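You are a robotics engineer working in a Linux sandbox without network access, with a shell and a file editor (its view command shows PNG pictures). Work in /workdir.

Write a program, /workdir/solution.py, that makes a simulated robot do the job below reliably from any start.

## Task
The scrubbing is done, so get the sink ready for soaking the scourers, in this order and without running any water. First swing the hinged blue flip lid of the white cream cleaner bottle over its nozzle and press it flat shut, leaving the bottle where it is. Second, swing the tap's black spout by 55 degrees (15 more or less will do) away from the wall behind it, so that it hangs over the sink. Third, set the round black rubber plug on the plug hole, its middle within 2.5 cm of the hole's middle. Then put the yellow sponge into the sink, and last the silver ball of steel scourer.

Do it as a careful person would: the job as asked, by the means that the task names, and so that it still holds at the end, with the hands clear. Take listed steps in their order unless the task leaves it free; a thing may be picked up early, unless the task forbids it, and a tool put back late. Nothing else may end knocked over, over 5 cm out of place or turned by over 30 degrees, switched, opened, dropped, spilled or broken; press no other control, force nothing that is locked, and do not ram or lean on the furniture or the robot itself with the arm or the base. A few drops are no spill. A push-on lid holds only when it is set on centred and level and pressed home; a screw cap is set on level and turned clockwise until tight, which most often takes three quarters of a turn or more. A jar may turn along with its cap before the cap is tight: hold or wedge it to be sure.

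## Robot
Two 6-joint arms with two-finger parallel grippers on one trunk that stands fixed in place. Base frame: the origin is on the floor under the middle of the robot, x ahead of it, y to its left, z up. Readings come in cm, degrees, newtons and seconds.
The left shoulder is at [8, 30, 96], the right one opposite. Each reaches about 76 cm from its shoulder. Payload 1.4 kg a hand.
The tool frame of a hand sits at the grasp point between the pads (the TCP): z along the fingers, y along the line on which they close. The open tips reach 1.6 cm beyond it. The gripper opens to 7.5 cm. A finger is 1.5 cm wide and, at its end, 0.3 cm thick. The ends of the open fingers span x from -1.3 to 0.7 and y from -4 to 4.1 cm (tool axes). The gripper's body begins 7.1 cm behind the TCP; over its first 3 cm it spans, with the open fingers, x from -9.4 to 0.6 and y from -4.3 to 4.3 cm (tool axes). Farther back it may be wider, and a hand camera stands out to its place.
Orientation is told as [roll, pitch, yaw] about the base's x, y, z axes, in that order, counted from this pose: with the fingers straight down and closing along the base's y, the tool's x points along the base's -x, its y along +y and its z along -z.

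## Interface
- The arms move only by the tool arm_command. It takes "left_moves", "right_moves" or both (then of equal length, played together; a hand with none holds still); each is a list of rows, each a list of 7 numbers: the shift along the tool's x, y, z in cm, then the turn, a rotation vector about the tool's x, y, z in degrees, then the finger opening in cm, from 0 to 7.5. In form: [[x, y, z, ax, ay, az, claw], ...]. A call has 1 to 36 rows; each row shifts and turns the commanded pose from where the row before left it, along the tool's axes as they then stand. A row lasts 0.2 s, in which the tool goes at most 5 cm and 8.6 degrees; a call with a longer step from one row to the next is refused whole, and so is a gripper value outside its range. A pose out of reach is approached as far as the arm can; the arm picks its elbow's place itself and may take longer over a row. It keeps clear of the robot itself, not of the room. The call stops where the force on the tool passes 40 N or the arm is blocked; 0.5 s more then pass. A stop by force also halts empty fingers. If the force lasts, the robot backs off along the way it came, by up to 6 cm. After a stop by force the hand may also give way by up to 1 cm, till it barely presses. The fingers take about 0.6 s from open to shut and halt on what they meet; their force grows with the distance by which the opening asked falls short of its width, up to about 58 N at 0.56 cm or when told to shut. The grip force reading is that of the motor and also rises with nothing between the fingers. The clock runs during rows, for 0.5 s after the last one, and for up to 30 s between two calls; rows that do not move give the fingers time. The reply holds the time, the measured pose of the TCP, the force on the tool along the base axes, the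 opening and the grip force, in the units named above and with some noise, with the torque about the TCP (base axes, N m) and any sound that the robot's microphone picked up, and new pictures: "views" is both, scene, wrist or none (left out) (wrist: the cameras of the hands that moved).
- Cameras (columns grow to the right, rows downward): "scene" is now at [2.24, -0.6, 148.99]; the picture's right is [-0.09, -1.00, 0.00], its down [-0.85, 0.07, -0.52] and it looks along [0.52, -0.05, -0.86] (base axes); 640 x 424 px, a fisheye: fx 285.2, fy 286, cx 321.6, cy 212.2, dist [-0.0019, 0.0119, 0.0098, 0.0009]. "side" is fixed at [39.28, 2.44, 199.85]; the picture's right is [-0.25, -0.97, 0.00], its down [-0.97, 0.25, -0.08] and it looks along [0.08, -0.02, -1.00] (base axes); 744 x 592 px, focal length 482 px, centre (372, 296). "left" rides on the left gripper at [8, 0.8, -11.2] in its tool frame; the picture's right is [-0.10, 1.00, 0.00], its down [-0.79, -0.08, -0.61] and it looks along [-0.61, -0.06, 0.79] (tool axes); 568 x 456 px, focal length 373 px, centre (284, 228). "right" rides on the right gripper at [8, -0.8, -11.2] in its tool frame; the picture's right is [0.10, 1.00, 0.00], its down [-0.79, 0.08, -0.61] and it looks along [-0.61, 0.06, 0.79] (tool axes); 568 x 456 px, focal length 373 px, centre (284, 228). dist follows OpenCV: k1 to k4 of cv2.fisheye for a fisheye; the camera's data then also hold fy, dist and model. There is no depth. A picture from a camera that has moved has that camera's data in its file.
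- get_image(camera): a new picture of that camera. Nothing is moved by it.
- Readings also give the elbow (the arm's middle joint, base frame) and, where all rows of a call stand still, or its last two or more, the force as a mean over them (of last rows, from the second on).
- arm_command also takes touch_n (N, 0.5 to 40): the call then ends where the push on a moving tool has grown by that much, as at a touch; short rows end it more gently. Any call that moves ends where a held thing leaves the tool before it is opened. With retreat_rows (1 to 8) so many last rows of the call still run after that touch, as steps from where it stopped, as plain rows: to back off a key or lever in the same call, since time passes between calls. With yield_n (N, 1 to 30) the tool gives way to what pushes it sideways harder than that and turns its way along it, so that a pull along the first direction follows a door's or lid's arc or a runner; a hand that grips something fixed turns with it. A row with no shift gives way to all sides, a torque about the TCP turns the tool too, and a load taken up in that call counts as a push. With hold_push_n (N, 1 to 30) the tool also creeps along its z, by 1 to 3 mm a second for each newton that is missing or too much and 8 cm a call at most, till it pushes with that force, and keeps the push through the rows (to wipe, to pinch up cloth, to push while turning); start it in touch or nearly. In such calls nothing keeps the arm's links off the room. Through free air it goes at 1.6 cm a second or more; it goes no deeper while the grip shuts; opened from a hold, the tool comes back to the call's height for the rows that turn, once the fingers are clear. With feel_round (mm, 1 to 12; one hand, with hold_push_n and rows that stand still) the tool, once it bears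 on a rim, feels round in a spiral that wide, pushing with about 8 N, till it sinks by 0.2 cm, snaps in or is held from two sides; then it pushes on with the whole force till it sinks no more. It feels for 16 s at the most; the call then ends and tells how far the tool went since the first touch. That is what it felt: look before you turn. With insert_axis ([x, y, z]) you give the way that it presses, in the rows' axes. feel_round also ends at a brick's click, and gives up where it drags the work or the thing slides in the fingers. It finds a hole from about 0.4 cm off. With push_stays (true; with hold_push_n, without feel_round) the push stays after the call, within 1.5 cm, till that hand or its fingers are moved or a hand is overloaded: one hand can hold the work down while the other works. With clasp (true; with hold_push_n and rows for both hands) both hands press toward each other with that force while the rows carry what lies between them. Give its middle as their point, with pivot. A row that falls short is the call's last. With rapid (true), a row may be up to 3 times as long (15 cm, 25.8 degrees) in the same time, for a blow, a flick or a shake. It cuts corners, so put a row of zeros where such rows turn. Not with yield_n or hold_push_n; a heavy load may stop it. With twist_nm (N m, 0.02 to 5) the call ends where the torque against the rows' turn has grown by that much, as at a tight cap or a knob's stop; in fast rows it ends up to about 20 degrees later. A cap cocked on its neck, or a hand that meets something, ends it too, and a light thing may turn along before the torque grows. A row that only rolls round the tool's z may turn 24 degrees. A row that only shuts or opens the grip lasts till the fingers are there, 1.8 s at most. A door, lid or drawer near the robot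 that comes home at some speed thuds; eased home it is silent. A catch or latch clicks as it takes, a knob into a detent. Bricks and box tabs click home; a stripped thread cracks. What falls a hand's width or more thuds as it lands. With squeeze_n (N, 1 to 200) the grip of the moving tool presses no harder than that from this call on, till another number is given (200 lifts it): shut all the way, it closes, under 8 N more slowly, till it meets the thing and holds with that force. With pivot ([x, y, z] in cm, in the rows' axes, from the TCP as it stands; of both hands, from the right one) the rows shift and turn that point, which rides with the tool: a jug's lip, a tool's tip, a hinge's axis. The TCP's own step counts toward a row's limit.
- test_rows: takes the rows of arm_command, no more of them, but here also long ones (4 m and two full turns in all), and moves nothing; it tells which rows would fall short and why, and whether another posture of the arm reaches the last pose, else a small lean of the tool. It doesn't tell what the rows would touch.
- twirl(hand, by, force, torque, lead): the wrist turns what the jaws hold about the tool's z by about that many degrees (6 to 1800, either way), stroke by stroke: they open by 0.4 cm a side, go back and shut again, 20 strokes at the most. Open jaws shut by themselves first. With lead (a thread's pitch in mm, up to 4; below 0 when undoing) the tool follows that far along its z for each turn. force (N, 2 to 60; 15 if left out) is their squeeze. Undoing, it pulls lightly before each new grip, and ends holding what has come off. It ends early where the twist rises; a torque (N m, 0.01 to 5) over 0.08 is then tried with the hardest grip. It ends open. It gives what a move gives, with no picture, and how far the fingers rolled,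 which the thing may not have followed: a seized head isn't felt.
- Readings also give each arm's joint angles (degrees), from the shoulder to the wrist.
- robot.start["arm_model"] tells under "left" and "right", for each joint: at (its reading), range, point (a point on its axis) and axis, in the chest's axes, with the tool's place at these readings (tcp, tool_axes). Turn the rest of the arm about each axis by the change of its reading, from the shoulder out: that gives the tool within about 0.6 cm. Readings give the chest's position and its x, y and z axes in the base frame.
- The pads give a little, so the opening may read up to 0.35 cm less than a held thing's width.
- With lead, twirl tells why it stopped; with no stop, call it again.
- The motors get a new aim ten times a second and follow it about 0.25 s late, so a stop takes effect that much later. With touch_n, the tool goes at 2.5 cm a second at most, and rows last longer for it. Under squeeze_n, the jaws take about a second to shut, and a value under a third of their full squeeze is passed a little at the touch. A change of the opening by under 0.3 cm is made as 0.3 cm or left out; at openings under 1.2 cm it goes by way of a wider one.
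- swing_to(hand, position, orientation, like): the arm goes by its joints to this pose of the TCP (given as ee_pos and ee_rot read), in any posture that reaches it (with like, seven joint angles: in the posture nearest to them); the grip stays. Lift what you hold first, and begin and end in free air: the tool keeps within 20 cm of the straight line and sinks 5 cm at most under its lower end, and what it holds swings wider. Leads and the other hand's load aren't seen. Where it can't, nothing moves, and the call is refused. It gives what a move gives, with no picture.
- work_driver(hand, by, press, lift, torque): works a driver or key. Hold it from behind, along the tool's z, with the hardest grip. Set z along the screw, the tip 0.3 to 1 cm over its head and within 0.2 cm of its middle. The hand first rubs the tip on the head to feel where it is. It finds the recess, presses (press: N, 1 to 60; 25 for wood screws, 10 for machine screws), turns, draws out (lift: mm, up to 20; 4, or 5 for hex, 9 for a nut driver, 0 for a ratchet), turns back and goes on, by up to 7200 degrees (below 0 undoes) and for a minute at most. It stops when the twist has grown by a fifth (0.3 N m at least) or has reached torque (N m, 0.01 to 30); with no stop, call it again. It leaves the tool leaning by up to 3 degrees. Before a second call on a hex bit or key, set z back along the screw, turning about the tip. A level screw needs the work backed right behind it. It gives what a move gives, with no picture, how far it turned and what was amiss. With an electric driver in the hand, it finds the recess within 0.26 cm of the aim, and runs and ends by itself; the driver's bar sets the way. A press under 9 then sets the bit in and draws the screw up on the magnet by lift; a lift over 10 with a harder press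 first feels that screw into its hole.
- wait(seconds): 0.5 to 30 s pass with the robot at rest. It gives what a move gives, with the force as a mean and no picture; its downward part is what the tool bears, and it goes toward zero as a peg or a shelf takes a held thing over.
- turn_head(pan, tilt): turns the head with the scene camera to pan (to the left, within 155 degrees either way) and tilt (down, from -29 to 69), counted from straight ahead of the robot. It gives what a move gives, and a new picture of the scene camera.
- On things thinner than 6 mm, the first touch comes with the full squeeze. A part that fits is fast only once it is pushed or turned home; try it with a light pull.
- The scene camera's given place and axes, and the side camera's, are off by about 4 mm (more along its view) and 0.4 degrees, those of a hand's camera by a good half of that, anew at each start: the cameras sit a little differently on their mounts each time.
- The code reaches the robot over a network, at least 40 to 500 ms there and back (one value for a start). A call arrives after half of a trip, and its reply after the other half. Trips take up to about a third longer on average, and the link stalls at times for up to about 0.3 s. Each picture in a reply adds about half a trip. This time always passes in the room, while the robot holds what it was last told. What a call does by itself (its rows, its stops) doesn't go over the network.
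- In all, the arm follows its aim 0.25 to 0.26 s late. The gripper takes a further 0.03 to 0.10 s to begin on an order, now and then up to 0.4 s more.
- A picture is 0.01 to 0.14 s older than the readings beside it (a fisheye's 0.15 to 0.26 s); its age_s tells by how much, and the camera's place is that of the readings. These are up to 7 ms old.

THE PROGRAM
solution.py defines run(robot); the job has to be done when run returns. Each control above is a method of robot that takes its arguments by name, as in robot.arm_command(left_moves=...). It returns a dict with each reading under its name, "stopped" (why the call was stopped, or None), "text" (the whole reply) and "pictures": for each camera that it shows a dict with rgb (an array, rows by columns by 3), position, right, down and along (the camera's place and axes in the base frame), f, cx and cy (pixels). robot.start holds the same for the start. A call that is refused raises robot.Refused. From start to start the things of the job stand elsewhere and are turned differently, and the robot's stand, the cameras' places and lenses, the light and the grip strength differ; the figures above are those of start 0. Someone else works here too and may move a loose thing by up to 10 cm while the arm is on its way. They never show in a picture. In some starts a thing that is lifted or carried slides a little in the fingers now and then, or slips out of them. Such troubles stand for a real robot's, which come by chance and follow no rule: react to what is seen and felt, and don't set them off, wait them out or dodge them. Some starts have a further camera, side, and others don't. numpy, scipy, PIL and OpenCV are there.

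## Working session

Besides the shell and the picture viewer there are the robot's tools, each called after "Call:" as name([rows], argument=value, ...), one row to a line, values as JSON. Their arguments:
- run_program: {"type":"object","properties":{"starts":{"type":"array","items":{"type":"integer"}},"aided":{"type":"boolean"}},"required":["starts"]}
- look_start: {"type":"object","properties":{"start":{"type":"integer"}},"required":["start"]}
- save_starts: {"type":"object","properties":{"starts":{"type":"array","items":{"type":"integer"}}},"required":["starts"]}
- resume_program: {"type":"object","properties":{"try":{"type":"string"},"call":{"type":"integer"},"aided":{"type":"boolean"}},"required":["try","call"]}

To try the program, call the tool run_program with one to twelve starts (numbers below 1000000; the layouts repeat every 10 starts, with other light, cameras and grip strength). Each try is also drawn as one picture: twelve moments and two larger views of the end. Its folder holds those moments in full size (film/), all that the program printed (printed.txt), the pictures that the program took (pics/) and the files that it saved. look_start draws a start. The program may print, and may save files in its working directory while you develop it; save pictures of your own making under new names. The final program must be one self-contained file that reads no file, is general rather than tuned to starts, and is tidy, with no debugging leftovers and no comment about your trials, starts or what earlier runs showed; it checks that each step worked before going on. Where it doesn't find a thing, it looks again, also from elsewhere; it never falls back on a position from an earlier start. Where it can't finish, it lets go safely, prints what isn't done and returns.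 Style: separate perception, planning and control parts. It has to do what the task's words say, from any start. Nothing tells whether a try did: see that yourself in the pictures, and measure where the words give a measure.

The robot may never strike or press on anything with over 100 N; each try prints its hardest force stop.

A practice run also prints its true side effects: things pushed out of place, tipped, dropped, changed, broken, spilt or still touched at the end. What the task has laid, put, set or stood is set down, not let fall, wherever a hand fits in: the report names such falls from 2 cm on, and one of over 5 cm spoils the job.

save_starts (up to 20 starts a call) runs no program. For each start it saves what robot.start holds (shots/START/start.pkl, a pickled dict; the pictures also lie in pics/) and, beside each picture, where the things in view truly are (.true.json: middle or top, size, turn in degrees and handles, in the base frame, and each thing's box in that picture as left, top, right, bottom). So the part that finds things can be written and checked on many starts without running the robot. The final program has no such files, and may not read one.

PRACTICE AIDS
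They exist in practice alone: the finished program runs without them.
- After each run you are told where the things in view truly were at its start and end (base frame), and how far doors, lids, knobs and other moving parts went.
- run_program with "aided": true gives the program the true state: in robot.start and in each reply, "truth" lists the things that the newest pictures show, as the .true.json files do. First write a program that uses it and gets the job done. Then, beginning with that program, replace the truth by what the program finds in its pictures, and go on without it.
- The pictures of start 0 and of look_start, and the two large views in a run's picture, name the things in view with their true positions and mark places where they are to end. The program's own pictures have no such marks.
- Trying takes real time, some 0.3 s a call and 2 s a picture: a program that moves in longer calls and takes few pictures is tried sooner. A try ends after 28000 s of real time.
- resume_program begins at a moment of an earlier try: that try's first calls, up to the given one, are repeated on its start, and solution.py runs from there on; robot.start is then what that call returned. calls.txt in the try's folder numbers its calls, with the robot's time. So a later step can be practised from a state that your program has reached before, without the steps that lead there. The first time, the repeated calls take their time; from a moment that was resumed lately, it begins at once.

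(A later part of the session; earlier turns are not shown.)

View /workdir/tmp/m.png

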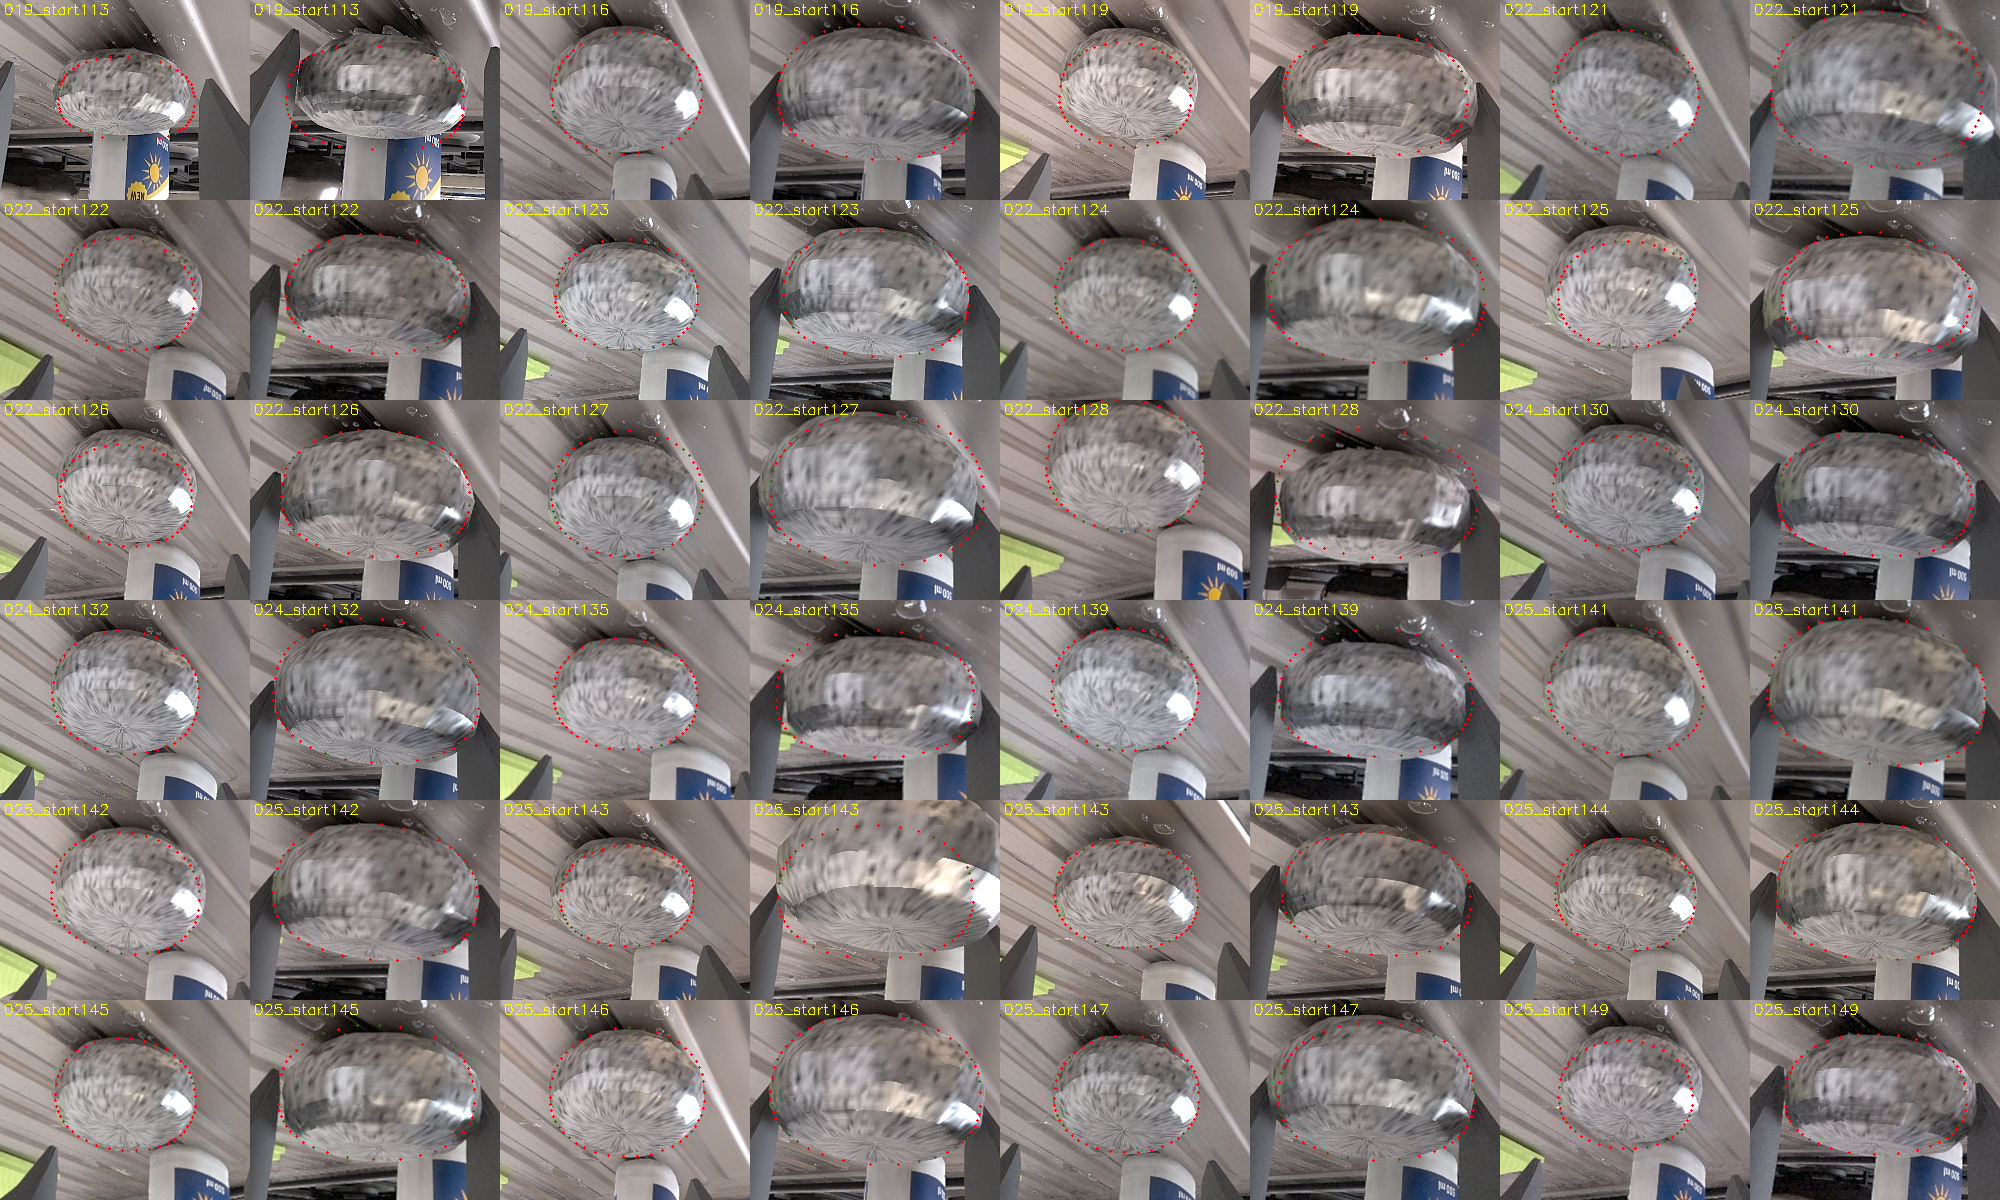

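```bash
cd /workdir && ls && wc -l src/*.py && cat build.sh && cat src/00_head.py src/10_geometry.py src/20_shapes.py
```

```text
build.sh
dev
pics
runs
shots
solution.py
src
src_v1
src_v2
start0
tmp
   26 src/00_head.py
  128 src/10_geometry.py
  137 src/20_shapes.py
  494 src/30_perception.py
  148 src/40_planning.py
  231 src/45_plans.py
  190 src/50_control.py
  328 src/60_job.py
 1682 total
#!/bin/bash
cd /workdir
if [ "$1" = final ]; then cat src/*.py > solution.py; else cat src/*.py dev/hooks.py "$@" > solution.py; fi
python -m pyflakes solution.py 2>/dev/null; python -c "import ast;ast.parse(open('solution.py').read())"
"""Gets a sink ready for soaking the scourers.

In this order: shut the cleaner's flip lid, swing the spout over the sink, set the plug on the
plug hole, lay the sponge in the sink, lay the steel scourer in the sink.

The head camera tells roughly where the things are. Before each touch the hand's own camera fits
a model of known size to the thing, which tells where it is relative to the fingers.

Units are cm and degrees, in the base frame. A hand pose is [x, y, z, yaw, tilt]: the fingers point
`tilt` degrees up from straight down, toward the heading `yaw`, and always close horizontally.

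Parts: geometry, shapes, perception, planning, control, the job.
"""
import re
from contextlib import suppress
from copy import copy
from dataclasses import dataclass, field, replace
from functools import partial
from itertools import dropwhile, product

import cv2
import numpy as np
from scipy.ndimage import map_coordinates
from scipy.sparse.csgraph import dijkstra
from scipy.spatial.transform import Rotation


# ======================================================================================
# Geometry
# ======================================================================================

UP = np.array([0.0, 0.0, 1.0])
FINGERS_DOWN = np.diag([-1.0, 1.0, -1.0])


def wrap(degrees):
    return (degrees + 180.0) % 360.0 - 180.0


def heading(degrees):
    """The horizontal unit vector(s) of a heading."""
    a = np.radians(degrees)
    return np.stack([np.cos(a), np.sin(a), np.zeros_like(a)], axis=-1)


def bearing(vector):
    """The heading of a vector."""
    return np.degrees(np.arctan2(vector[..., 1], vector[..., 0]))


def apart(a, b):
    """The horizontal distance of two points."""
    return float(np.hypot(a[0] - b[0], a[1] - b[1]))


def turn_z(degrees):
    return Rotation.from_euler("z", degrees, degrees=True).as_matrix()


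def circle(radius, z=0.0, count=32):
    return radius * heading(np.arange(count) * 360.0 / count) + z * UP


def pose_at(point, yaw, tilt):
    return np.array([*point, yaw, tilt], dtype=float)


def shifted(pose, shift):
    return pose + np.array([*shift, 0.0, 0.0])


def tool_axes(poses):
    """The tool's x, y and z axes, as columns, for one pose or many."""
    ahead, left = heading(poses[..., 3]), heading(poses[..., 3] + 90.0)
    tilt = np.radians(poses[..., 4:5])
    x = -np.cos(tilt) * ahead - np.sin(tilt) * UP
    z = np.sin(tilt) * ahead - np.cos(tilt) * UP
    return np.stack([x, left, z], axis=-1)


def backed_off(pose, back, up=0.0):
    """A pose drawn back along its fingers and raised."""
    return shifted(pose, up * UP - back * tool_axes(pose)[:, 2])


def pose_gap(a, b):
    """The length of the way between poses; two degrees of turn count as a centimetre."""
    d = b - a
    return np.maximum(np.linalg.norm(d[..., :3], axis=-1), np.linalg.norm(d[..., 3:], axis=-1) / 2)


class Camera:
    """One picture and the model of the camera that took it."""

    def __init__(self, picture):
        self.rgb = np.asarray(picture["rgb"], dtype=np.float32)
        self.position = np.array(picture["position"], dtype=float)
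        self.axes = np.array([picture["right"], picture["down"], picture["along"]], dtype=float)
        self.focal = np.array([picture["f"], picture.get("fy", picture["f"])], dtype=float)
        self.centre = np.array([picture["cx"], picture["cy"]], dtype=float)
        self.fisheye = np.array(picture["dist"]) if picture.get("model") == "fisheye" else None
        self.shape = self.rgb.shape[:2]
        self.hidden = np.zeros(self.shape, dtype=bool)

    def shrunk(self, factor):
        """The same view in a smaller picture."""
        small = copy(self)
        small.rgb = cv2.resize(self.rgb, None, fx=factor, fy=factor, interpolation=cv2.INTER_AREA)
        small.hidden = cv2.resize(np.float32(self.hidden), None, fx=factor, fy=factor) > 0
        small.shape, small.focal = small.hidden.shape, self.focal * factor
        small.centre = (self.centre + 0.5) * factor - 0.5
        return small

    def _bend(self, angle):
        return angle * np.polyval([*self.fisheye[::-1], 1.0], angle ** 2)

    def project(self, points):
        local = (points - self.position) @ self.axes.T
        if self.fisheye is None:
            scale = 1.0 / np.maximum(local[..., 2], 0.5)
        else:
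            radius = np.maximum(np.linalg.norm(local[..., :2], axis=-1), 1e-9)
            scale = self._bend(np.arctan2(radius, local[..., 2])) / radius
        return self.centre + self.focal * local[..., :2] * scale[..., None]

    def rays(self, pixels):
        flat = (np.asarray(pixels, dtype=float) - self.centre) / self.focal
        radius = np.maximum(np.linalg.norm(flat, axis=-1, keepdims=True), 1e-9)
        if self.fisheye is None:
            angle = np.arctan(radius)
        else:
            angles = np.linspace(0.0, 1.6, 400)
            angle = np.interp(radius, self._bend(angles), angles)
        return np.concatenate([flat / radius * np.sin(angle), np.cos(angle)], axis=-1) @ self.axes

    def on_level(self, pixels, z):
        """Where the rays through these pixels meet a horizontal plane."""
        rays = self.rays(pixels)
        return self.position + rays * (z - self.position[2]) / np.minimum(rays[..., 2:], -1e-3)

    def pixels_per_cm(self, point):
        return self.focal[0] / np.linalg.norm(point - self.position)

    def sees(self, pixels):
        """Which pixels lie in the picture and clear of the robot's own hand."""
        column, row = np.moveaxis(np.round(pixels).astype(int), -1, 0)
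        height, width = self.shape
        inside = (column > 1) & (column < width - 2) & (row > 1) & (row < height - 2)
        return inside & ~self.hidden[np.clip(row, 0, height - 1), np.clip(column, 0, width - 1)]


def sample(image, pixels):
    return map_coordinates(image, [pixels[..., 1], pixels[..., 0]], order=1, mode="nearest")


# ======================================================================================
# Shapes: the sizes of the fixtures and of the things. Where they are is measured in each run.
# ======================================================================================

COUNTER_Z = 86.0
FLOOR_Z = 72.3                          # the bowl's floor
SUNK_Z = 80.0                           # what lies lower than this is down in the bowl
DRAIN_Z = 71.9
DRAIN_RADIUS = 3.6

# The sink unit's own frame: from the plug hole, x toward the back wall, y toward the drainboard.
UNIT_X, UNIT_Y = (-26.5, 31.5), (-27.5, 52.5)
SIDE_WALL_Y = -30.0
BOWL_MIDDLE, BOWL_HALF = np.array([1.2, 0.0]), np.array([18.6, 19.3])
BOWL_CORNER, BOWL_FILLET = 8.3, 4.0
TAP_AT = np.array([22.8, 17.5, 0.0])
SPOUT_ALONG_WALL = -98.0                # the spout's heading when it is swung back
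FIXTURES = [                            # capsules: end, end, radius
    ((22.8, 17.5, 86), (22.8, 17.5, 98), 2.8),      # tap body
    ((18.5, 17.5, 92), (18.5, 11.0, 98), 2.2),      # tap lever and heat knob
    ((26.4, 0.6, 86), (26.4, 0.6, 96), 4.2),        # dish spray
    ((26.4, -2.0, 105), (26.4, 4.5, 105), 2.2),     # its head
    ((23.4, -13.9, 86), (23.4, -13.9, 98), 3.0),    # hand soap
    ((27.6, 34.1, 86), (27.6, 34.1, 102), 6.0),     # cutlery holder
    ((14.5, 68.6, 90), (14.5, 68.6, 92), 11.0),     # pot
    ((6.5, 61.5, 96), (22.5, 75.5, 96), 3.5),       # its handles
]

SPOUT_SPAN, SPOUT_RADIUS, NOZZLE_RADIUS = 21.7, 0.95, 1.4
SPOUT_FOOT_Z, SPOUT_BEND_Z = 98.7, 108.3
NOZZLE_Z = (97.25, 105.75)

CAP_Z, CAP_RADIUS, CAP_HEIGHT = 106.6, 1.82, 1.3    # CAP_Z: the cap's top and the lid's hinge
LID_THICKNESS, HINGE_OUT = 0.8, 2.0
OPEN_LID = 120.0
PLUG_RADIUS, PLUG_HEIGHT, DISC_HEIGHT, KNOB_RADIUS, KNOB_HEIGHT = 2.9, 2.65, 0.35, 0.92, 0.55
SCOURER_RADIUS, SCOURER_HEIGHT, SCOURER_SEEN_HEIGHT = 3.6, 3.4, 4.8
SPONGE_HEIGHT = 2.4
SPONGE_OUTLINE = np.array([
    (-5.5, 3.8), (-4.2, 2.6), (-3.5, 1.2), (-3.3, -0.6), (-3.7, -2.4), (-4.8, -5.1), (-3.2, -5.4),
    (0.0, -5.5), (2.8, -5.4), (4.8, -5.1), (5.4, -4.2), (4.9, -2.0), (4.4, 0.0), (4.5, 2.4),
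    (4.7, 4.4), (4.0, 5.1), (1.6, 5.6), (-0.6, 5.7), (-2.8, 5.3), (-4.4, 4.6)])
SPONGE_CORNERS = [                      # x, y, and the heading from the corner into the sponge
    (-4.8, -5.1, 32.0), (-5.5, 3.8, -10.0), (5.2, -4.8, 138.0), (4.5, 4.9, -138.0)]
FINGER_OUTLINE = np.array([             # as the hand's camera sees it; tool frame, y from the pad
    (-2.51, 0.0, -1.4), (-1.48, -0.02, 0.03), (-0.77, -0.02, 0.83), (-0.19, -0.04, 1.31), (0.85, -0.07, 1.2),
    (0.98, 0.14, 1.09), (0.96, 0.28, 0.42), (0.96, 0.61, -1.44), (0.97, 0.72, -1.79), (0.97, 1.4, -3.41)])
SIZES = {"plug": (PLUG_RADIUS, PLUG_HEIGHT), "scourer": (SCOURER_RADIUS, SCOURER_HEIGHT),
         "sponge": (6.5, SPONGE_HEIGHT)}


@dataclass
class Thing:
    """A loose thing: the middle of its underside, and how it is turned."""
    name: str
    base: np.ndarray
    yaw: float = 0.0
    flipped: bool = False
    lean: tuple = (0.0, 0.0)


@dataclass
class Bottle:
    """The cleaner: the middle of its cap's top, the heading to the hinge, the lid's angle."""
    top: np.ndarray
    yaw: float
    angle: float

    @property
    def hinge(self):
        return self.top + HINGE_OUT * heading(self.yaw)

    def on_lid(self, along, out, angle):
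        """The point so far along the lid from its hinge and so far out of its rim's plane."""
        a, back = np.radians(angle), heading(self.yaw)
        return (self.hinge + along * (np.sin(a) * UP - np.cos(a) * back)
                + out * (np.cos(a) * UP + np.sin(a) * back))


@dataclass
class Spout:
    """The spout: its upright axis (at z = 0) and its heading from there."""
    pivot: np.ndarray
    yaw: float

    def nozzle(self, z):
        return self.pivot + SPOUT_SPAN * heading(self.yaw) + z * UP

    def line(self, count=13):
        """The middle line of the black tube, from the tap to the nozzle."""
        a, half = np.linspace(0.0, np.pi, count)[:, None], SPOUT_SPAN / 2
        arch = half * (1 - np.cos(a)) * heading(self.yaw) + (SPOUT_BEND_Z + half * np.sin(a)) * UP
        return np.vstack([self.pivot + SPOUT_FOOT_Z * UP, self.pivot + arch, self.nozzle(NOZZLE_Z[1])])


@dataclass
class Kitchen:
    """What is known of the room: the plug hole, the unit's heading, and what has been seen."""
    drain: np.ndarray
    yaw: float
    spout: Spout = None
    bottle: Bottle = None
    things: dict = field(default_factory=dict)

    def to_unit(self, points):
        return (points - self.drain * [1, 1, 0]) @ turn_z(self.yaw)

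    def from_unit(self, points):
        return np.asarray(points, dtype=float) @ turn_z(self.yaw).T + self.drain * [1, 1, 0]

    def past_rim(self, points):
        """How far points lie outside the bowl's rim, seen from above; below 0 inside it."""
        q = np.abs(self.to_unit(points)[..., :2] - BOWL_MIDDLE) - (BOWL_HALF - BOWL_CORNER)
        return np.linalg.norm(np.maximum(q, 0), axis=-1) + np.minimum(q.max(-1), 0) - BOWL_CORNER

    def in_bowl(self, thing):
        return bool(self.past_rim(thing.base) < -1.5 and thing.base[2] < SUNK_Z)

    def capsules(self, ignore):
        """The fixtures and the things that have been seen, but for those named, as capsules."""
        found = [(self.from_unit(a), self.from_unit(b), r) for a, b, r in FIXTURES]
        if "spout" not in ignore:
            line = np.vstack([self.spout.line(5), self.spout.nozzle(NOZZLE_Z[0] + 1)])
            found += [(a, b, 3.0) for a, b in zip(line, line[1:])]
        if self.bottle is not None:
            top, side = self.bottle.top, heading(self.bottle.yaw + 90.0)
            found += [(top + s * side - 19 * UP, top + s * side - 8.5 * UP, 2.6) for s in (-1.7, 1.7)]
            found.append((top - 8 * UP, top - 3.5 * UP, 2.4))
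            if "lid" not in ignore:
                found.append((top - UP, self.bottle.on_lid(2.5, 0.0, self.bottle.angle), 2.6))
        for thing in self.things.values():
            if thing.name not in ignore:
                radius, height = SIZES[thing.name]
                ring = thing.base + circle(radius - height / 2, height / 2, 4)
                found += [(ring[0], ring[2], height / 2 + 0.3), (ring[1], ring[3], height / 2 + 0.3)]
        return found
```

```bash
cd /workdir && cat src/30_perception.py
```

```text
# ======================================================================================
# Perception: each finder lays a model over a picture and looks for the place where it fits best
# ======================================================================================

def search(score, guess, spans, steps, rounds=7, cloud=160):
    """The best parameters near a guess, and their score: first a grid, then a shrinking cloud."""
    ticks = [g + np.arange(-(span // step), span // step + 1) * step for g, span, step in zip(guess, spans, steps)]
    tried = np.stack(np.meshgrid(*ticks), axis=-1).reshape(-1, len(guess))
    scores = np.concatenate([score(part) for part in np.array_split(tried, 1 + len(tried) // 4000)])
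    middle, spread = tried[np.argmax(scores)], np.diag(np.square(steps, dtype=float))
    random = np.random.default_rng(0)
    for _ in range(rounds):
        tried = np.vstack([middle, random.multivariate_normal(middle, spread, cloud)])
        elite = tried[np.argsort(score(tried))[-cloud // 7:]]
        spread = (elite - middle).T @ (elite - middle) / len(elite) + 0.1 * spread
        middle = elite.mean(axis=0)
    return middle, float(score(middle[None])[0])


def leaning(offsets, leans):
    """Offsets, tipped by angles about x and y: the hand is never quite as level as it reads."""
    turns = Rotation.from_rotvec(np.pad(leans, ((0, 0), (0, 1))), degrees=True)
    return offsets @ turns.as_matrix().transpose(0, 2, 1)


def lean_cost(leans):
    return np.sum((leans / 40.0) ** 2, axis=-1)


def brightness(camera, blur=0.8):
    return np.log(cv2.GaussianBlur(camera.rgb.mean(axis=2), (0, 0), blur) + 12.0)


def blueness(camera):
    """From -1 to 1: how much each pixel looks like the cap's blue plastic."""
    red, _, blue = np.moveaxis(cv2.GaussianBlur(camera.rgb, (0, 0), 0.6), -1, 0)
    return np.clip(((blue - red) / (blue + red + 25.0) - 0.19) / 0.06, -1.0, 1.0)


def sponginess(camera):
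    """From -1 to 1: how much each pixel looks like the yellow sponge, and not the green cloth."""
    rgb = cv2.GaussianBlur(camera.rgb, (0, 0), 0.8) + 4.0
    red, yellow = np.log(rgb[..., 0] / rgb[..., 1]), np.log(rgb[..., 1] / rgb[..., 2])
    grey = (rgb.min(axis=2) > 40) & (rgb.max(axis=2) < 245) & (np.abs(yellow) < 0.35)
    if grey.any():
        red, yellow = red - np.median(red[grey]), yellow - np.median(yellow[grey])
    vivid = (yellow > 0.5) & (rgb[..., 1] > 40)
    greenest = np.percentile(red[vivid], 15) if vivid.any() else 0.0
    limit = greenest + 0.08 if greenest < -0.1 else -0.15
    return np.clip(np.minimum.reduce([(red - limit) / 0.03, (0.2 - red) / 0.03, (yellow - 0.38) / 0.1]), -1, 1)


def coolness(camera):
    """Higher where the colour is bluer; the steel of the sink is a warm grey."""
    rgb = cv2.GaussianBlur(camera.rgb, (0, 0), 1.2) + 10.0
    return np.log(rgb[..., 2] / rgb[..., 0]) / 0.08


def roughness(camera, grain):
    """How much the picture varies in all directions at once, at about this many pixels."""
    image = brightness(camera, grain / 2)
    dx, dy = (cv2.Sobel(image, cv2.CV_32F, *order) * grain / 8 for order in ((1, 0), (0, 1)))
    xx, xy, yy = (cv2.GaussianBlur(v, (0, 0), 1.5 * grain) for v in (dx * dx, dx * dy, dy * dy))
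    return 0.5 * np.log(np.maximum((xx + yy) / 2 - np.hypot((xx - yy) / 2, xy), 0.0) + 1e-5)


def seen_mean(camera, pixels, values):
    """The mean over the last axis of those values whose pixels are in sight."""
    seen = camera.sees(pixels)
    return np.sum(values * seen, axis=-1) / np.maximum(seen.sum(axis=-1), 0.6 * seen.shape[-1])


def mean_at(camera, image, points):
    pixels = camera.project(points)
    return np.sum(sample(image, pixels), axis=-1) / pixels.shape[-2]


def across_rim(camera, image, rims, width):
    """The pixels of closed rims, and how much the image rises outward across them."""
    pixels = camera.project(rims)
    along = np.roll(pixels, -1, axis=-2) - np.roll(pixels, 1, axis=-2)
    out = along[..., ::-1] * [1, -1] / (np.linalg.norm(along, axis=-1, keepdims=True) + 1e-9)
    out *= width * np.sign(np.sum(out * (pixels - pixels.mean(axis=-2, keepdims=True)), (-2, -1), keepdims=True))
    return pixels, sample(image, pixels + out) - sample(image, pixels - out)


def ball_rims(camera, middles, scale=1.0, count=40):
    """The outline of the scourer, a flattened ball, as the camera sees it at each place."""
    radii = scale * np.array([SCOURER_RADIUS, SCOURER_RADIUS, SCOURER_SEEN_HEIGHT / 2])
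    eye = (camera.position - middles) / radii
    far = np.linalg.norm(eye, axis=-1, keepdims=True)
    side = np.cross(eye, UP + [1e-3, 0, 0])
    side /= np.linalg.norm(side, axis=-1, keepdims=True)
    ring = circle(1.0, 0.0, count)[:, :2] @ np.stack([side, np.cross(eye / far, side)], axis=-2)
    size = np.sqrt(np.maximum(1 - 1 / far ** 2, 0.0))
    return middles[:, None] + radii * ((eye / far ** 2)[:, None] + size[:, None] * ring)


class Silhouette:
    """Scores filled outlines by the evidence that they cover."""

    def __init__(self, camera, evidence, middle, radius):
        self.camera = camera
        pixel, reach = camera.project(middle), radius * camera.pixels_per_cm(middle)
        self.corner = np.clip(pixel - reach, 0, np.array(camera.shape[::-1]) - 2).astype(int)
        end = np.maximum(pixel + reach, self.corner + 2).astype(int)
        window = np.s_[self.corner[1]:end[1], self.corner[0]:end[0]]
        self.zoom = max(1, round(12 / camera.pixels_per_cm(middle)))
        self.evidence = cv2.resize(np.float32(evidence * ~camera.hidden)[window], None, fx=self.zoom, fy=self.zoom)
        self.support = np.maximum(self.evidence, 0)
        self.total = float(self.support.sum()) + 1.0

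    def _mask(self, patches):
        mask = np.zeros(self.evidence.shape, np.uint8)
        for patch in patches:
            pixels = np.clip((self.camera.project(patch) - self.corner + 0.5) * self.zoom - 0.5, -2000, 2000)
            for polygon in np.round(pixels * 16).astype(np.int32).reshape(-1, *pixels.shape[-2:]):
                cv2.fillPoly(mask, [polygon], 1, shift=4)
        return mask

    def score(self, patches, mirrored=()):
        """The share of the evidence that is covered, less what is covered and speaks against it.

        The mirrored patches are where steel may show a reflection: they can only add to the share.
        """
        mask = self._mask(patches)
        covered = cv2.mean(self.evidence, mask)[0] * cv2.countNonZero(mask)
        if mirrored:
            mask = self._mask(mirrored) & ~mask
            covered += 0.85 * cv2.mean(self.support, mask)[0] * cv2.countNonZero(mask)
        return covered / self.total

    def agreement(self, patches):
        """From -1 to 1: the mean evidence under what is in sight of the outline."""
        return cv2.mean(self.evidence, self._mask(patches) & (self.evidence != 0))[0]


def walls(camera, bottom, top):
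    """The side faces, between two rings of points, that are turned toward the camera."""
    faces = np.stack([bottom, top, np.roll(top, -1, axis=0), np.roll(bottom, -1, axis=0)], axis=1)
    outward = np.cross(faces[:, 3] - faces[:, 0], faces[:, 1] - faces[:, 0])
    return faces[np.sum(outward * (camera.position - faces[:, 0]), axis=-1) > 0]


def fit_fingers(camera, pose, gap):
    """How far a hand's camera sits from where it is told to be, in the tool frame, or None."""
    axes, image = tool_axes(pose), brightness(camera)
    share = np.linspace(0.0, len(FINGER_OUTLINE) - 1.0, 30)
    outline = np.stack([np.interp(share, np.arange(len(FINGER_OUTLINE)), v) for v in FINGER_OUTLINE.T], axis=-1)
    fingers = (outline + [0, gap / 2, 0]) * np.array([[[1, -1, 1]], [[1, 1, 1]]])

    def score(shifts, width):
        pixels, rise = across_rim(camera, image, pose[:3] + (fingers - shifts[:, None, None]) @ axes.T, width)
        return np.tanh(rise[..., 1:-1]).mean(axis=(1, 2))

    shift, _ = search(partial(score, width=4.0), np.zeros(3), [0.9] * 3, [0.15] * 3, rounds=2)
    shift, quality = search(partial(score, width=1.2), shift, [0] * 3, [0.08] * 3)
    return shift if quality > 0.3 else None


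def finger_mask(camera, pose, gap):
    """The pixels that a hand's own fingers and body cover."""
    outline = np.vstack([FINGER_OUTLINE, [(1.0, 3.0, -5.5), (1.0, 3.0, -7.0), (-4.5, 0.0, -6.0)]]) + [0, gap / 2, 0]
    body = np.array([(1.2, -9, -5.4), (1.2, 9, -5.4), (1.2, 9, -10.5), (1.2, -9, -10.5)])
    mask = np.zeros(camera.shape, np.uint8)
    for points in (outline, outline * [1, -1, 1], body):
        cv2.fillPoly(mask, [np.int32(camera.project(pose[:3] + points @ tool_axes(pose).T))], 1)
    return cv2.dilate(mask, np.ones((9, 9), np.uint8)) > 0


def sphere_mask(camera, centres, radii):
    mask = np.zeros(camera.shape, np.uint8)
    for centre, radius in zip(centres, radii):
        cv2.circle(mask, np.int32(camera.project(centre)), int(radius * camera.pixels_per_cm(centre)), 1, -1)
    return mask > 0


def find_unit(camera):
    """The sink unit, by the dark inside of its bowl's rim and by its spout; or None."""
    image = brightness(camera, 1.2)
    grid = np.stack(np.meshgrid(np.arange(-25, 25, 0.1), np.arange(-25, 25, 0.1), [COUNTER_Z - 0.4]), axis=-1)
    rim = grid[np.abs(Kitchen(np.zeros(3), 0.0).past_rim(grid)) < 0.05]
    rim = rim[np.argsort(bearing(rim))][::len(rim) // 44]

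    def score(tried, width):
        rims = rim @ turn_z(tried[:, 2]).transpose(0, 2, 1) + tried[:, None] * [1, 1, 0]
        pixels, rise = across_rim(camera, image, rims, width)
        return seen_mean(camera, pixels, np.tanh(rise / 0.3))

    guesses = [search(partial(score, width=5.0), [x, y, 0.0], [7.5, 10.5, 30], [1.5, 1.5, 6], rounds=2)
               for x, y in product((43, 58, 73), (-44, -23, -2, 19))]
    for guess, _ in sorted(guesses, key=lambda found: -found[1]):
        best, quality = search(partial(score, width=2.5), guess, [0, 0, 0], [0.6, 0.6, 2])
        kitchen = Kitchen(np.array([*best[:2], DRAIN_Z]), best[2])
        kitchen.spout = find_spout(camera, kitchen) if quality > 0.3 else None
        if kitchen.spout:
            return kitchen
    return None


def find_spout(camera, kitchen):
    """The spout, by its dark arch in front of the tiles; or None."""
    image, tap = brightness(camera), kitchen.from_unit(TAP_AT)
    line = Spout(np.zeros(3), 0.0).line(19)
    line = np.vstack([np.linspace(line[0], line[1], 6)[1:-1], line[1:-1], line[-1:] + UP])

    def score(tried):
        pixels = camera.project(line @ turn_z(tried[:, 2]).transpose(0, 2, 1) + tried[:, None] * [1, 1, 0])
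        along = np.gradient(pixels, axis=1)
        side = along[..., ::-1] * [1, -1] / (np.linalg.norm(along, axis=-1, keepdims=True) + 1e-9)
        flanks = [sample(image, pixels + s * side) for s in (-6.0, -2.5, 2.5, 6.0)]
        ridge = np.minimum(flanks[0], flanks[3]) - (flanks[1] + flanks[2] + sample(image, pixels)) / 3
        off_tap = np.sum((tried[:, :2] - tap[:2]) ** 2, axis=1)
        return seen_mean(camera, pixels, np.tanh(ridge / 1.2)) - off_tap / 10

    best, quality = search(score, [*tap[:2], kitchen.yaw - 150.0], [1.5, 1.5, 70], [0.5, 0.5, 2.5])
    return Spout(np.array([*best[:2], 0.0]), best[2]) if quality > 0.35 else None


def fit_nozzle(camera, spout):
    """The middle of the nozzle as a hand's camera has it, or None."""
    image, middle = brightness(camera), spout.nozzle(np.mean(NOZZLE_Z))
    side = heading(bearing(middle - camera.position) + 90.0)
    half = (NOZZLE_Z[1] - NOZZLE_Z[0]) / 2

    def band(radius, low, high):
        edge = np.linspace(low, high, 10)[:, None] * UP
        return np.vstack([edge + radius * side, edge[::-1] - radius * side])

    def score(tried, width):
        def rise(offsets):
            pixels, values = across_rim(camera, image, tried[:, None, :3] + leaning(offsets, tried[:, 3:]), width)
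            return pixels, np.tanh(values / 0.5)

        mouth, tube = rise(circle(NOZZLE_RADIUS - 0.1, -half, 20)), rise(band(SPOUT_RADIUS, half + 0.5, half + 3.5))
        pixels, sleeve = rise(band(NOZZLE_RADIUS, 0.5 - half, half - 1.0))
        collar = [mean_at(camera, image, tried[:, None, :3] + leaning(circle(0.3, z, 4), tried[:, 3:]))
                  for z in (half - 0.2, half + 1.8)]
        return (seen_mean(camera, *mouth) + seen_mean(camera, *tube) + seen_mean(camera, pixels, np.abs(sleeve))
                + 0.3 * np.tanh(collar[0] - collar[1])) / 3.3 - lean_cost(tried[:, 3:])

    best, _ = search(partial(score, width=7.0), [*middle, 0, 0], [3.5, 3.5, 2.5, 0, 0], [0.5, 0.35, 0.5, 2, 2], 4)
    best, quality = search(partial(score, width=2.0), best, [0] * 5, [0.3, 0.15, 0.2, 1.5, 1.5])
    return best[:3] if quality > 0.35 else None


def cap_patches(camera, bottle, lean=(0.0, 0.0)):
    """The blue faces of the cap and its lid."""
    ring = circle(CAP_RADIUS, 0.0, 20)
    level = ring @ turn_z(bottle.yaw).T
    across = ring[:, 1:2] * heading(bottle.yaw + 90.0)
    lid = [bottle.on_lid(HINGE_OUT - ring[:, :1], out, bottle.angle) + across - bottle.top
           for out in (0.0, LID_THICKNESS)]
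    low, high, inner, outer = bottle.top + leaning(
        np.vstack([level - CAP_HEIGHT * UP, level, *lid]), np.array([lean])).reshape(4, -1, 3)
    return [walls(camera, low, high), walls(camera, inner, outer), inner, outer,
            *([high] if camera.position[2] > bottle.top[2] else [])]


def find_bottle(camera, kitchen):
    """The cleaner, by its blue cap over a white shoulder and a blue label; or None."""
    blue, image = blueness(camera), brightness(camera)
    white = np.clip((image - np.median(image[image > 3.0])) / 0.2, -1, 1) - np.maximum(blue, 0)

    def score(tried):
        tops = np.pad(tried, ((0, 0), (0, 1)), constant_values=CAP_Z)[:, None]
        near = heading(bearing(camera.position - tops))
        return (mean_at(camera, blue, tops + circle(1.6, 0.0, 8)) + mean_at(camera, blue, tops + 2 * near - UP) / 2
                + mean_at(camera, white, tops + 2.3 * near + circle(1.0, -4.0, 6))
                + mean_at(camera, blue, tops + 2.3 * near + circle(1.2, -10.5, 6)) / 2) / 3

    place, quality = search(score, kitchen.from_unit([-2.0, 22.0, 0.0])[:2], [26, 46], [0.6, 0.6], rounds=2)
    if quality < 0.5:
        return None
    top = np.array([*place, CAP_Z])
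    if kitchen.bottle is not None and kitchen.bottle.angle < OPEN_LID:
        return replace(kitchen.bottle, top=top)         # the hinge's side only shows while the lid is wide open
    silhouette = Silhouette(camera, blue, top + UP, 6.0)

    def bottle(v):
        return Bottle(np.array([*v[:2], CAP_Z]), wrap(v[2]), OPEN_LID)

    return bottle(search(lambda tried: np.array([silhouette.score(cap_patches(camera, bottle(v))) for v in tried]),
                         [*place, 0], [0, 0, 180], [0.3, 0.3, 10], rounds=5, cloud=50)[0])


def fit_bottle(camera, bottle):
    """The cap and the lid's angle as a hand's camera has them, or None."""
    blue = blueness(camera)
    silhouette = Silhouette(camera, blue, bottle.top, 8.0)

    def patches(v):
        return cap_patches(camera, Bottle(v[:3], v[3], max(v[4], 0.0)), v[5:])

    def score(tried):
        return (np.array([silhouette.score(patches(v)) for v in tried])
                - lean_cost(tried[:, 5:]) - ((tried[:, 3] - bottle.yaw) / 100) ** 2)

    ring = circle(CAP_RADIUS - 0.3, -CAP_HEIGHT / 2, 16)
    ring = ring[ring @ (camera.position - bottle.top) > 0]
    lids = [bottle.on_lid(np.array([[1.2], [2.2], [3.2]]), LID_THICKNESS / 2, angle) - bottle.top
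            for angle in range(0, 141, 20)]
    neck = 1.8 * heading(bearing(camera.position - bottle.top) + np.array([-50, 0, 50])) - (CAP_HEIGHT + 0.9) * UP

    def rough_score(tops):
        at = partial(mean_at, camera, blue)
        return (2 * at(tops[:, None] + ring) + np.max([at(tops[:, None] + lid) for lid in lids], axis=0)
                - at(tops[:, None] + neck) - np.sum((tops - bottle.top) ** 2, axis=1) / 50)

    top, _ = search(rough_score, bottle.top, [3] * 3, [0.3] * 3, rounds=2)
    best, _ = search(score, [*top, bottle.yaw, 75, 0, 0], [0, 0, 0, 0, 75, 0, 0],
                     [0.4, 0.4, 0.3, 6, 7.5, 2, 2], rounds=12, cloud=100)
    return Bottle(best[:3], best[3], max(best[4], 0.0)) if silhouette.agreement(patches(best)) > 0.6 else None


def resting_places(camera, kitchen):
    """The points of the unit's top and of the bowl's floor, before the tap, that this camera has in plain sight."""
    xs, ys = np.arange(UNIT_X[0] + 2, TAP_AT[0] - 6, 0.6), np.arange(UNIT_Y[0] + 2, UNIT_Y[1] - 3, 0.6)
    places = kitchen.from_unit(list(product(xs, ys, [0.0])))
    top, floor = (places[kitchen.past_rim(places) > 0] + COUNTER_Z * UP,
                  places[kitchen.past_rim(places) < -3] + FLOOR_Z * UP)
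    past_near_rim = kitchen.past_rim(camera.on_level(camera.project(floor), COUNTER_Z)) < 0
    places = np.vstack([top, floor[past_near_rim]])
    bodies = [(np.linspace(a, b, 6), np.full(6, radius)) for a, b, radius in kitchen.capsules(tuple(SIZES))]
    behind = sphere_mask(camera, *map(np.concatenate, zip(*bodies)))
    pixels = camera.project(places + 1.5 * UP)
    return places[camera.sees(pixels) & (sample(behind.astype(np.float32), pixels) < 0.5)]


def plug_score(camera, image, tried, width):
    """A dark disc with a sharp rim, and a bright knob over its middle."""
    def at(offsets):
        return tried[:, None, :3] + leaning(offsets, tried[:, 3:])

    pixels, rise = across_rim(camera, image, at(circle(PLUG_RADIUS, 0.3, 36)), width)
    inner = np.median(sample(image, camera.project(at(circle(PLUG_RADIUS - 0.7, 0.4, 12)))), axis=-1)
    knob = mean_at(camera, image, at(circle(KNOB_RADIUS / 2, PLUG_HEIGHT - 0.3, 6)))
    return (0.75 * seen_mean(camera, pixels, np.tanh(rise / 0.5)) + 0.25 * np.tanh(knob - inner)
            - lean_cost(tried[:, 3:]))


def scourer_score(camera, cues, tried):
    """A patch that is rougher and of a cooler grey than its surroundings."""
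    middles = tried + SCOURER_HEIGHT / 2 * UP
    inner = camera.project(np.concatenate([ball_rims(camera, middles, s, 12) for s in (0.35, 0.6, 0.85)], axis=1))
    outer = camera.project(ball_rims(camera, middles, 1.25, 20))
    return sum(np.tanh(np.percentile(sample(cue, inner), 30, axis=-1) - np.median(sample(cue, outer), axis=-1))
               for cue in cues) / len(cues)


def find_plug(camera, kitchen):
    places = resting_places(camera, kitchen)
    tried = np.pad(places, ((0, 0), (0, 2)))
    scores = plug_score(camera, brightness(camera), tried, 2.0)
    return Thing("plug", places[np.argmax(scores)]) if scores.max() > 0.55 else None


def find_scourer(camera, kitchen):
    places = resting_places(camera, kitchen)
    places = places[np.linalg.norm(places - kitchen.drain, axis=1) > DRAIN_RADIUS + 1]
    rgb, image = cv2.GaussianBlur(camera.rgb, (0, 0), 1.0) + 10, brightness(camera, 1.0)
    vivid = np.clip(np.log(rgb.max(axis=2) / rgb.min(axis=2)) - 0.3, 0.0, 0.5)
    dark = np.clip(np.median(image[image > 3.0]) - image - 0.5, 0.0, 0.5)
    scores = scourer_score(camera, (roughness(camera, 1.2) / 1.5, coolness(camera)), places)
    scores -= 3 * mean_at(camera, vivid + dark, places[:, None] + circle(2.0, 2.0, 12))
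    return Thing("scourer", places[np.argmax(scores)]) if scores.max() > 0.45 else None


def sponge_patches(camera, sponge, lean=(0.0, 0.0)):
    outline = np.pad(SPONGE_OUTLINE, ((0, 0), (0, 1)))
    outline = (outline[::-1] * [1, -1, 1] if sponge.flipped else outline) @ turn_z(sponge.yaw).T
    bottom, top = sponge.base + leaning(
        np.vstack([outline, outline + SPONGE_HEIGHT * UP]), np.array([lean])).reshape(2, -1, 3)
    return [walls(camera, bottom, top), top]


def find_sponge(camera, kitchen):
    yellow, places = sponginess(camera), resting_places(camera, kitchen)
    base = places[np.argmax(mean_at(camera, yellow, places[:, None] + np.vstack(
        [circle(radius, SPONGE_HEIGHT, 10) for radius in (1.5, 3.5, 4.5)])))]
    silhouette = Silhouette(camera, yellow, base, 11.0)
    fits = []
    for flipped in (False, True):
        def sponge(v):
            return Thing("sponge", np.array([*v[:2], base[2] + 0.4]), wrap(v[2]), flipped)

        best, score = search(lambda tried: np.array([silhouette.score(sponge_patches(camera, sponge(v))) for v in tried]),
                             [*base[:2], 0], [0.8, 0.8, 180], [0.8, 0.8, 12], rounds=5, cloud=50)
        fits.append((score, sponge(best)))
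    score, found = max(fits, key=lambda fit: fit[0])
    return found if score > 0.4 and silhouette.agreement(sponge_patches(camera, found)) > 0.4 else None


def fit_plug(camera, plug, span):
    """First by its darkness; then by the rubber's own shade and colour, which tell it from its shadow.

    In the bowl it may lean on the rounded edge of the floor; the place given is the one under its knob.
    """
    image, cool, may_lean = brightness(camera, 1.0), coolness(camera), plug.base[2] < SUNK_Z
    rough, _ = search(partial(plug_score, camera, image, width=7.0), [*plug.base, 0, 0],
                      [span, span, min(span, 1.8), 0, 0], [0.3, 0.3, 0.45, 2, 2], rounds=3)
    rubber = camera.project(rough[:3] + circle(PLUG_RADIUS - 1.1, DISC_HEIGHT, 24))
    shade, warmth = image - np.median(sample(image, rubber)), np.median(sample(cool, rubber)) - cool
    unlike = (np.tanh(np.hypot(shade / 0.45, warmth / 2.5)) + np.clip(warmth / 1.2, 0.0, 1.0)) / 2
    disc, knob = circle(PLUG_RADIUS, 0.0, 48), circle(KNOB_RADIUS, PLUG_HEIGHT - KNOB_HEIGHT, 16)
    away = heading(bearing(rough[:3] - camera.position))
    for ring, height in ((disc, DISC_HEIGHT), (knob, KNOB_HEIGHT)):
        ring[ring @ away > 0, 2] += height

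    def score(tried, width):
        rims = [tried[:, None, :3] + leaning(ring, tried[:, 3:]) for ring in (disc, knob)]
        pixels, rise = across_rim(camera, image, rims[1], width)
        return (seen_mean(camera, *across_rim(camera, unlike, rims[0], width))
                - 0.1 * seen_mean(camera, pixels, np.tanh(rise / 0.5))
                - (0.15 if may_lean else 1.0) * lean_cost(tried[:, 3:]))

    def fit_from(lean):
        near, _ = search(partial(score, width=5.0), [*rough[:3], *lean], [2.4, 2.4, 1.6, 0, 0], [0.3, 0.3, 0.3, 4, 4])
        return search(partial(score, width=2.0), near, [0] * 5, [0.15, 0.15, 0.15, 2, 2], rounds=10)

    leans = [(0.0, 0.0), *circle(18.0, 0.0, 6)[:, :2]] if may_lean else [(0.0, 0.0)]
    best, quality = max(map(fit_from, leans), key=lambda fit: fit[1])
    stem = np.array([(PLUG_HEIGHT - KNOB_HEIGHT) * UP])
    return Thing("plug", best[:3] + (leaning(stem, best[None, 3:]) - stem)[0, 0]) if quality > 0.35 else None


def plug_off_drain(camera, drain):
    """How far the plug lies beside the plug hole, or None; its height is taken from the hole's."""
    plug = fit_plug(camera, Thing("plug", drain + 0.4 * UP), 3.0)
    return plug and apart(camera.on_level(camera.project(plug.base), drain[2] + 0.4), drain)


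def fit_scourer(camera, scourer, span):
    """Its outline is faint from close by, so the fit keeps the nearer to the guess the smaller the span is."""
    image, cool = brightness(camera, 1.0), coolness(camera)
    cues = (roughness(camera, 2.5) / 1.5, cool)

    def score(tried, width):
        rims = ball_rims(camera, tried + SCOURER_HEIGHT / 2 * UP, count=64)
        pixels, rise = across_rim(camera, image, rims, width)
        edge = np.tanh(np.abs(rise) / 0.3) - np.tanh(2 * across_rim(camera, cool, rims, width + 1)[1])
        return (seen_mean(camera, pixels, edge) + 0.5 * scourer_score(camera, cues, tried)
                - np.sum((tried - scourer.base) ** 2, axis=1) / span ** 3.5)

    best, _ = search(partial(score, width=5.0), scourer.base, [span, span, 1.5], [0.3] * 3, rounds=3)
    best, quality = search(partial(score, width=2.0), best, [0.5] * 3, [0.12] * 3)
    return Thing("scourer", best) if quality > 0.4 + 0.15 * span else None


def fit_sponge(camera, sponge, span):
    """From afar the sponge looks much the same each way round, so a first close look tries all four."""
    silhouette = Silhouette(camera, sponginess(camera), sponge.base, 10.0 + span)

    def score(tried, flipped):
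        outlines = (sponge_patches(camera, Thing("sponge", v[:3], v[3], flipped), v[4:]) for v in tried)
        return (np.array([silhouette.score([sides, top], [sides - SPONGE_HEIGHT * UP]) for sides, top in outlines])
                - lean_cost(tried[:, 4:]) / 4)

    fits = []
    for turn, flipped in product((0, 180), (False, True)) if span > 2.0 else [(0, sponge.flipped)]:
        best, quality = search(partial(score, flipped=flipped), [*sponge.base, sponge.yaw + turn, 0, 0],
                               [span, span, 0, 0, 0, 0], [0.7, 0.7, 0.6, 4, 2, 2], rounds=14, cloud=100)
        fits.append((quality, Thing("sponge", best[:3], wrap(best[3]), flipped, best[4:])))
    quality, found = max(fits, key=lambda fit: fit[0])
    return found if quality > 0.6 else None


def shows_sponge_at(camera, point):
    """Whether the sponge fills much of what is in sight right round a point."""
    near = sphere_mask(camera, [point], [1.8]) & ~camera.hidden
    return bool(near.any() and np.mean(sponginess(camera)[near] > 0) > 0.3)


def fit_drain(camera, drain):
    """The middle of the plug hole's chrome ring as a hand's camera has it, or None."""
    rough, image = roughness(camera, 2.0), brightness(camera)

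    def strainer(tried):
        return (mean_at(camera, rough, tried[:, None, :3] + np.vstack([circle(r, -0.3, 10) for r in (0.8, 1.8)]))
                - mean_at(camera, rough, tried[:, None, :3] + circle(DRAIN_RADIUS + 1.0, 0.0, 16)))

    def score(tried):
        rims = tried[:, None, :3] + leaning(circle(DRAIN_RADIUS, 0.0, 48), tried[:, 3:])
        pixels, rise = across_rim(camera, image, rims, 1.5)
        return seen_mean(camera, pixels, np.tanh(np.abs(rise) / 0.15)) + 0.2 * strainer(tried) - lean_cost(tried[:, 3:])

    best, quality = search(strainer, drain, [5, 5, 0], [0.4, 0.4, 0.01], rounds=2)
    best, _ = search(score, [*best, 0, 0], [1.5, 1.0, 1.6, 0, 0], [0.12, 0.12, 0.2, 2, 2])
    return best[:3] if quality > 0.7 else None


FINDERS = {"plug": find_plug, "sponge": find_sponge, "scourer": find_scourer}
FITTERS = {"plug": fit_plug, "sponge": fit_sponge, "scourer": fit_scourer}
```

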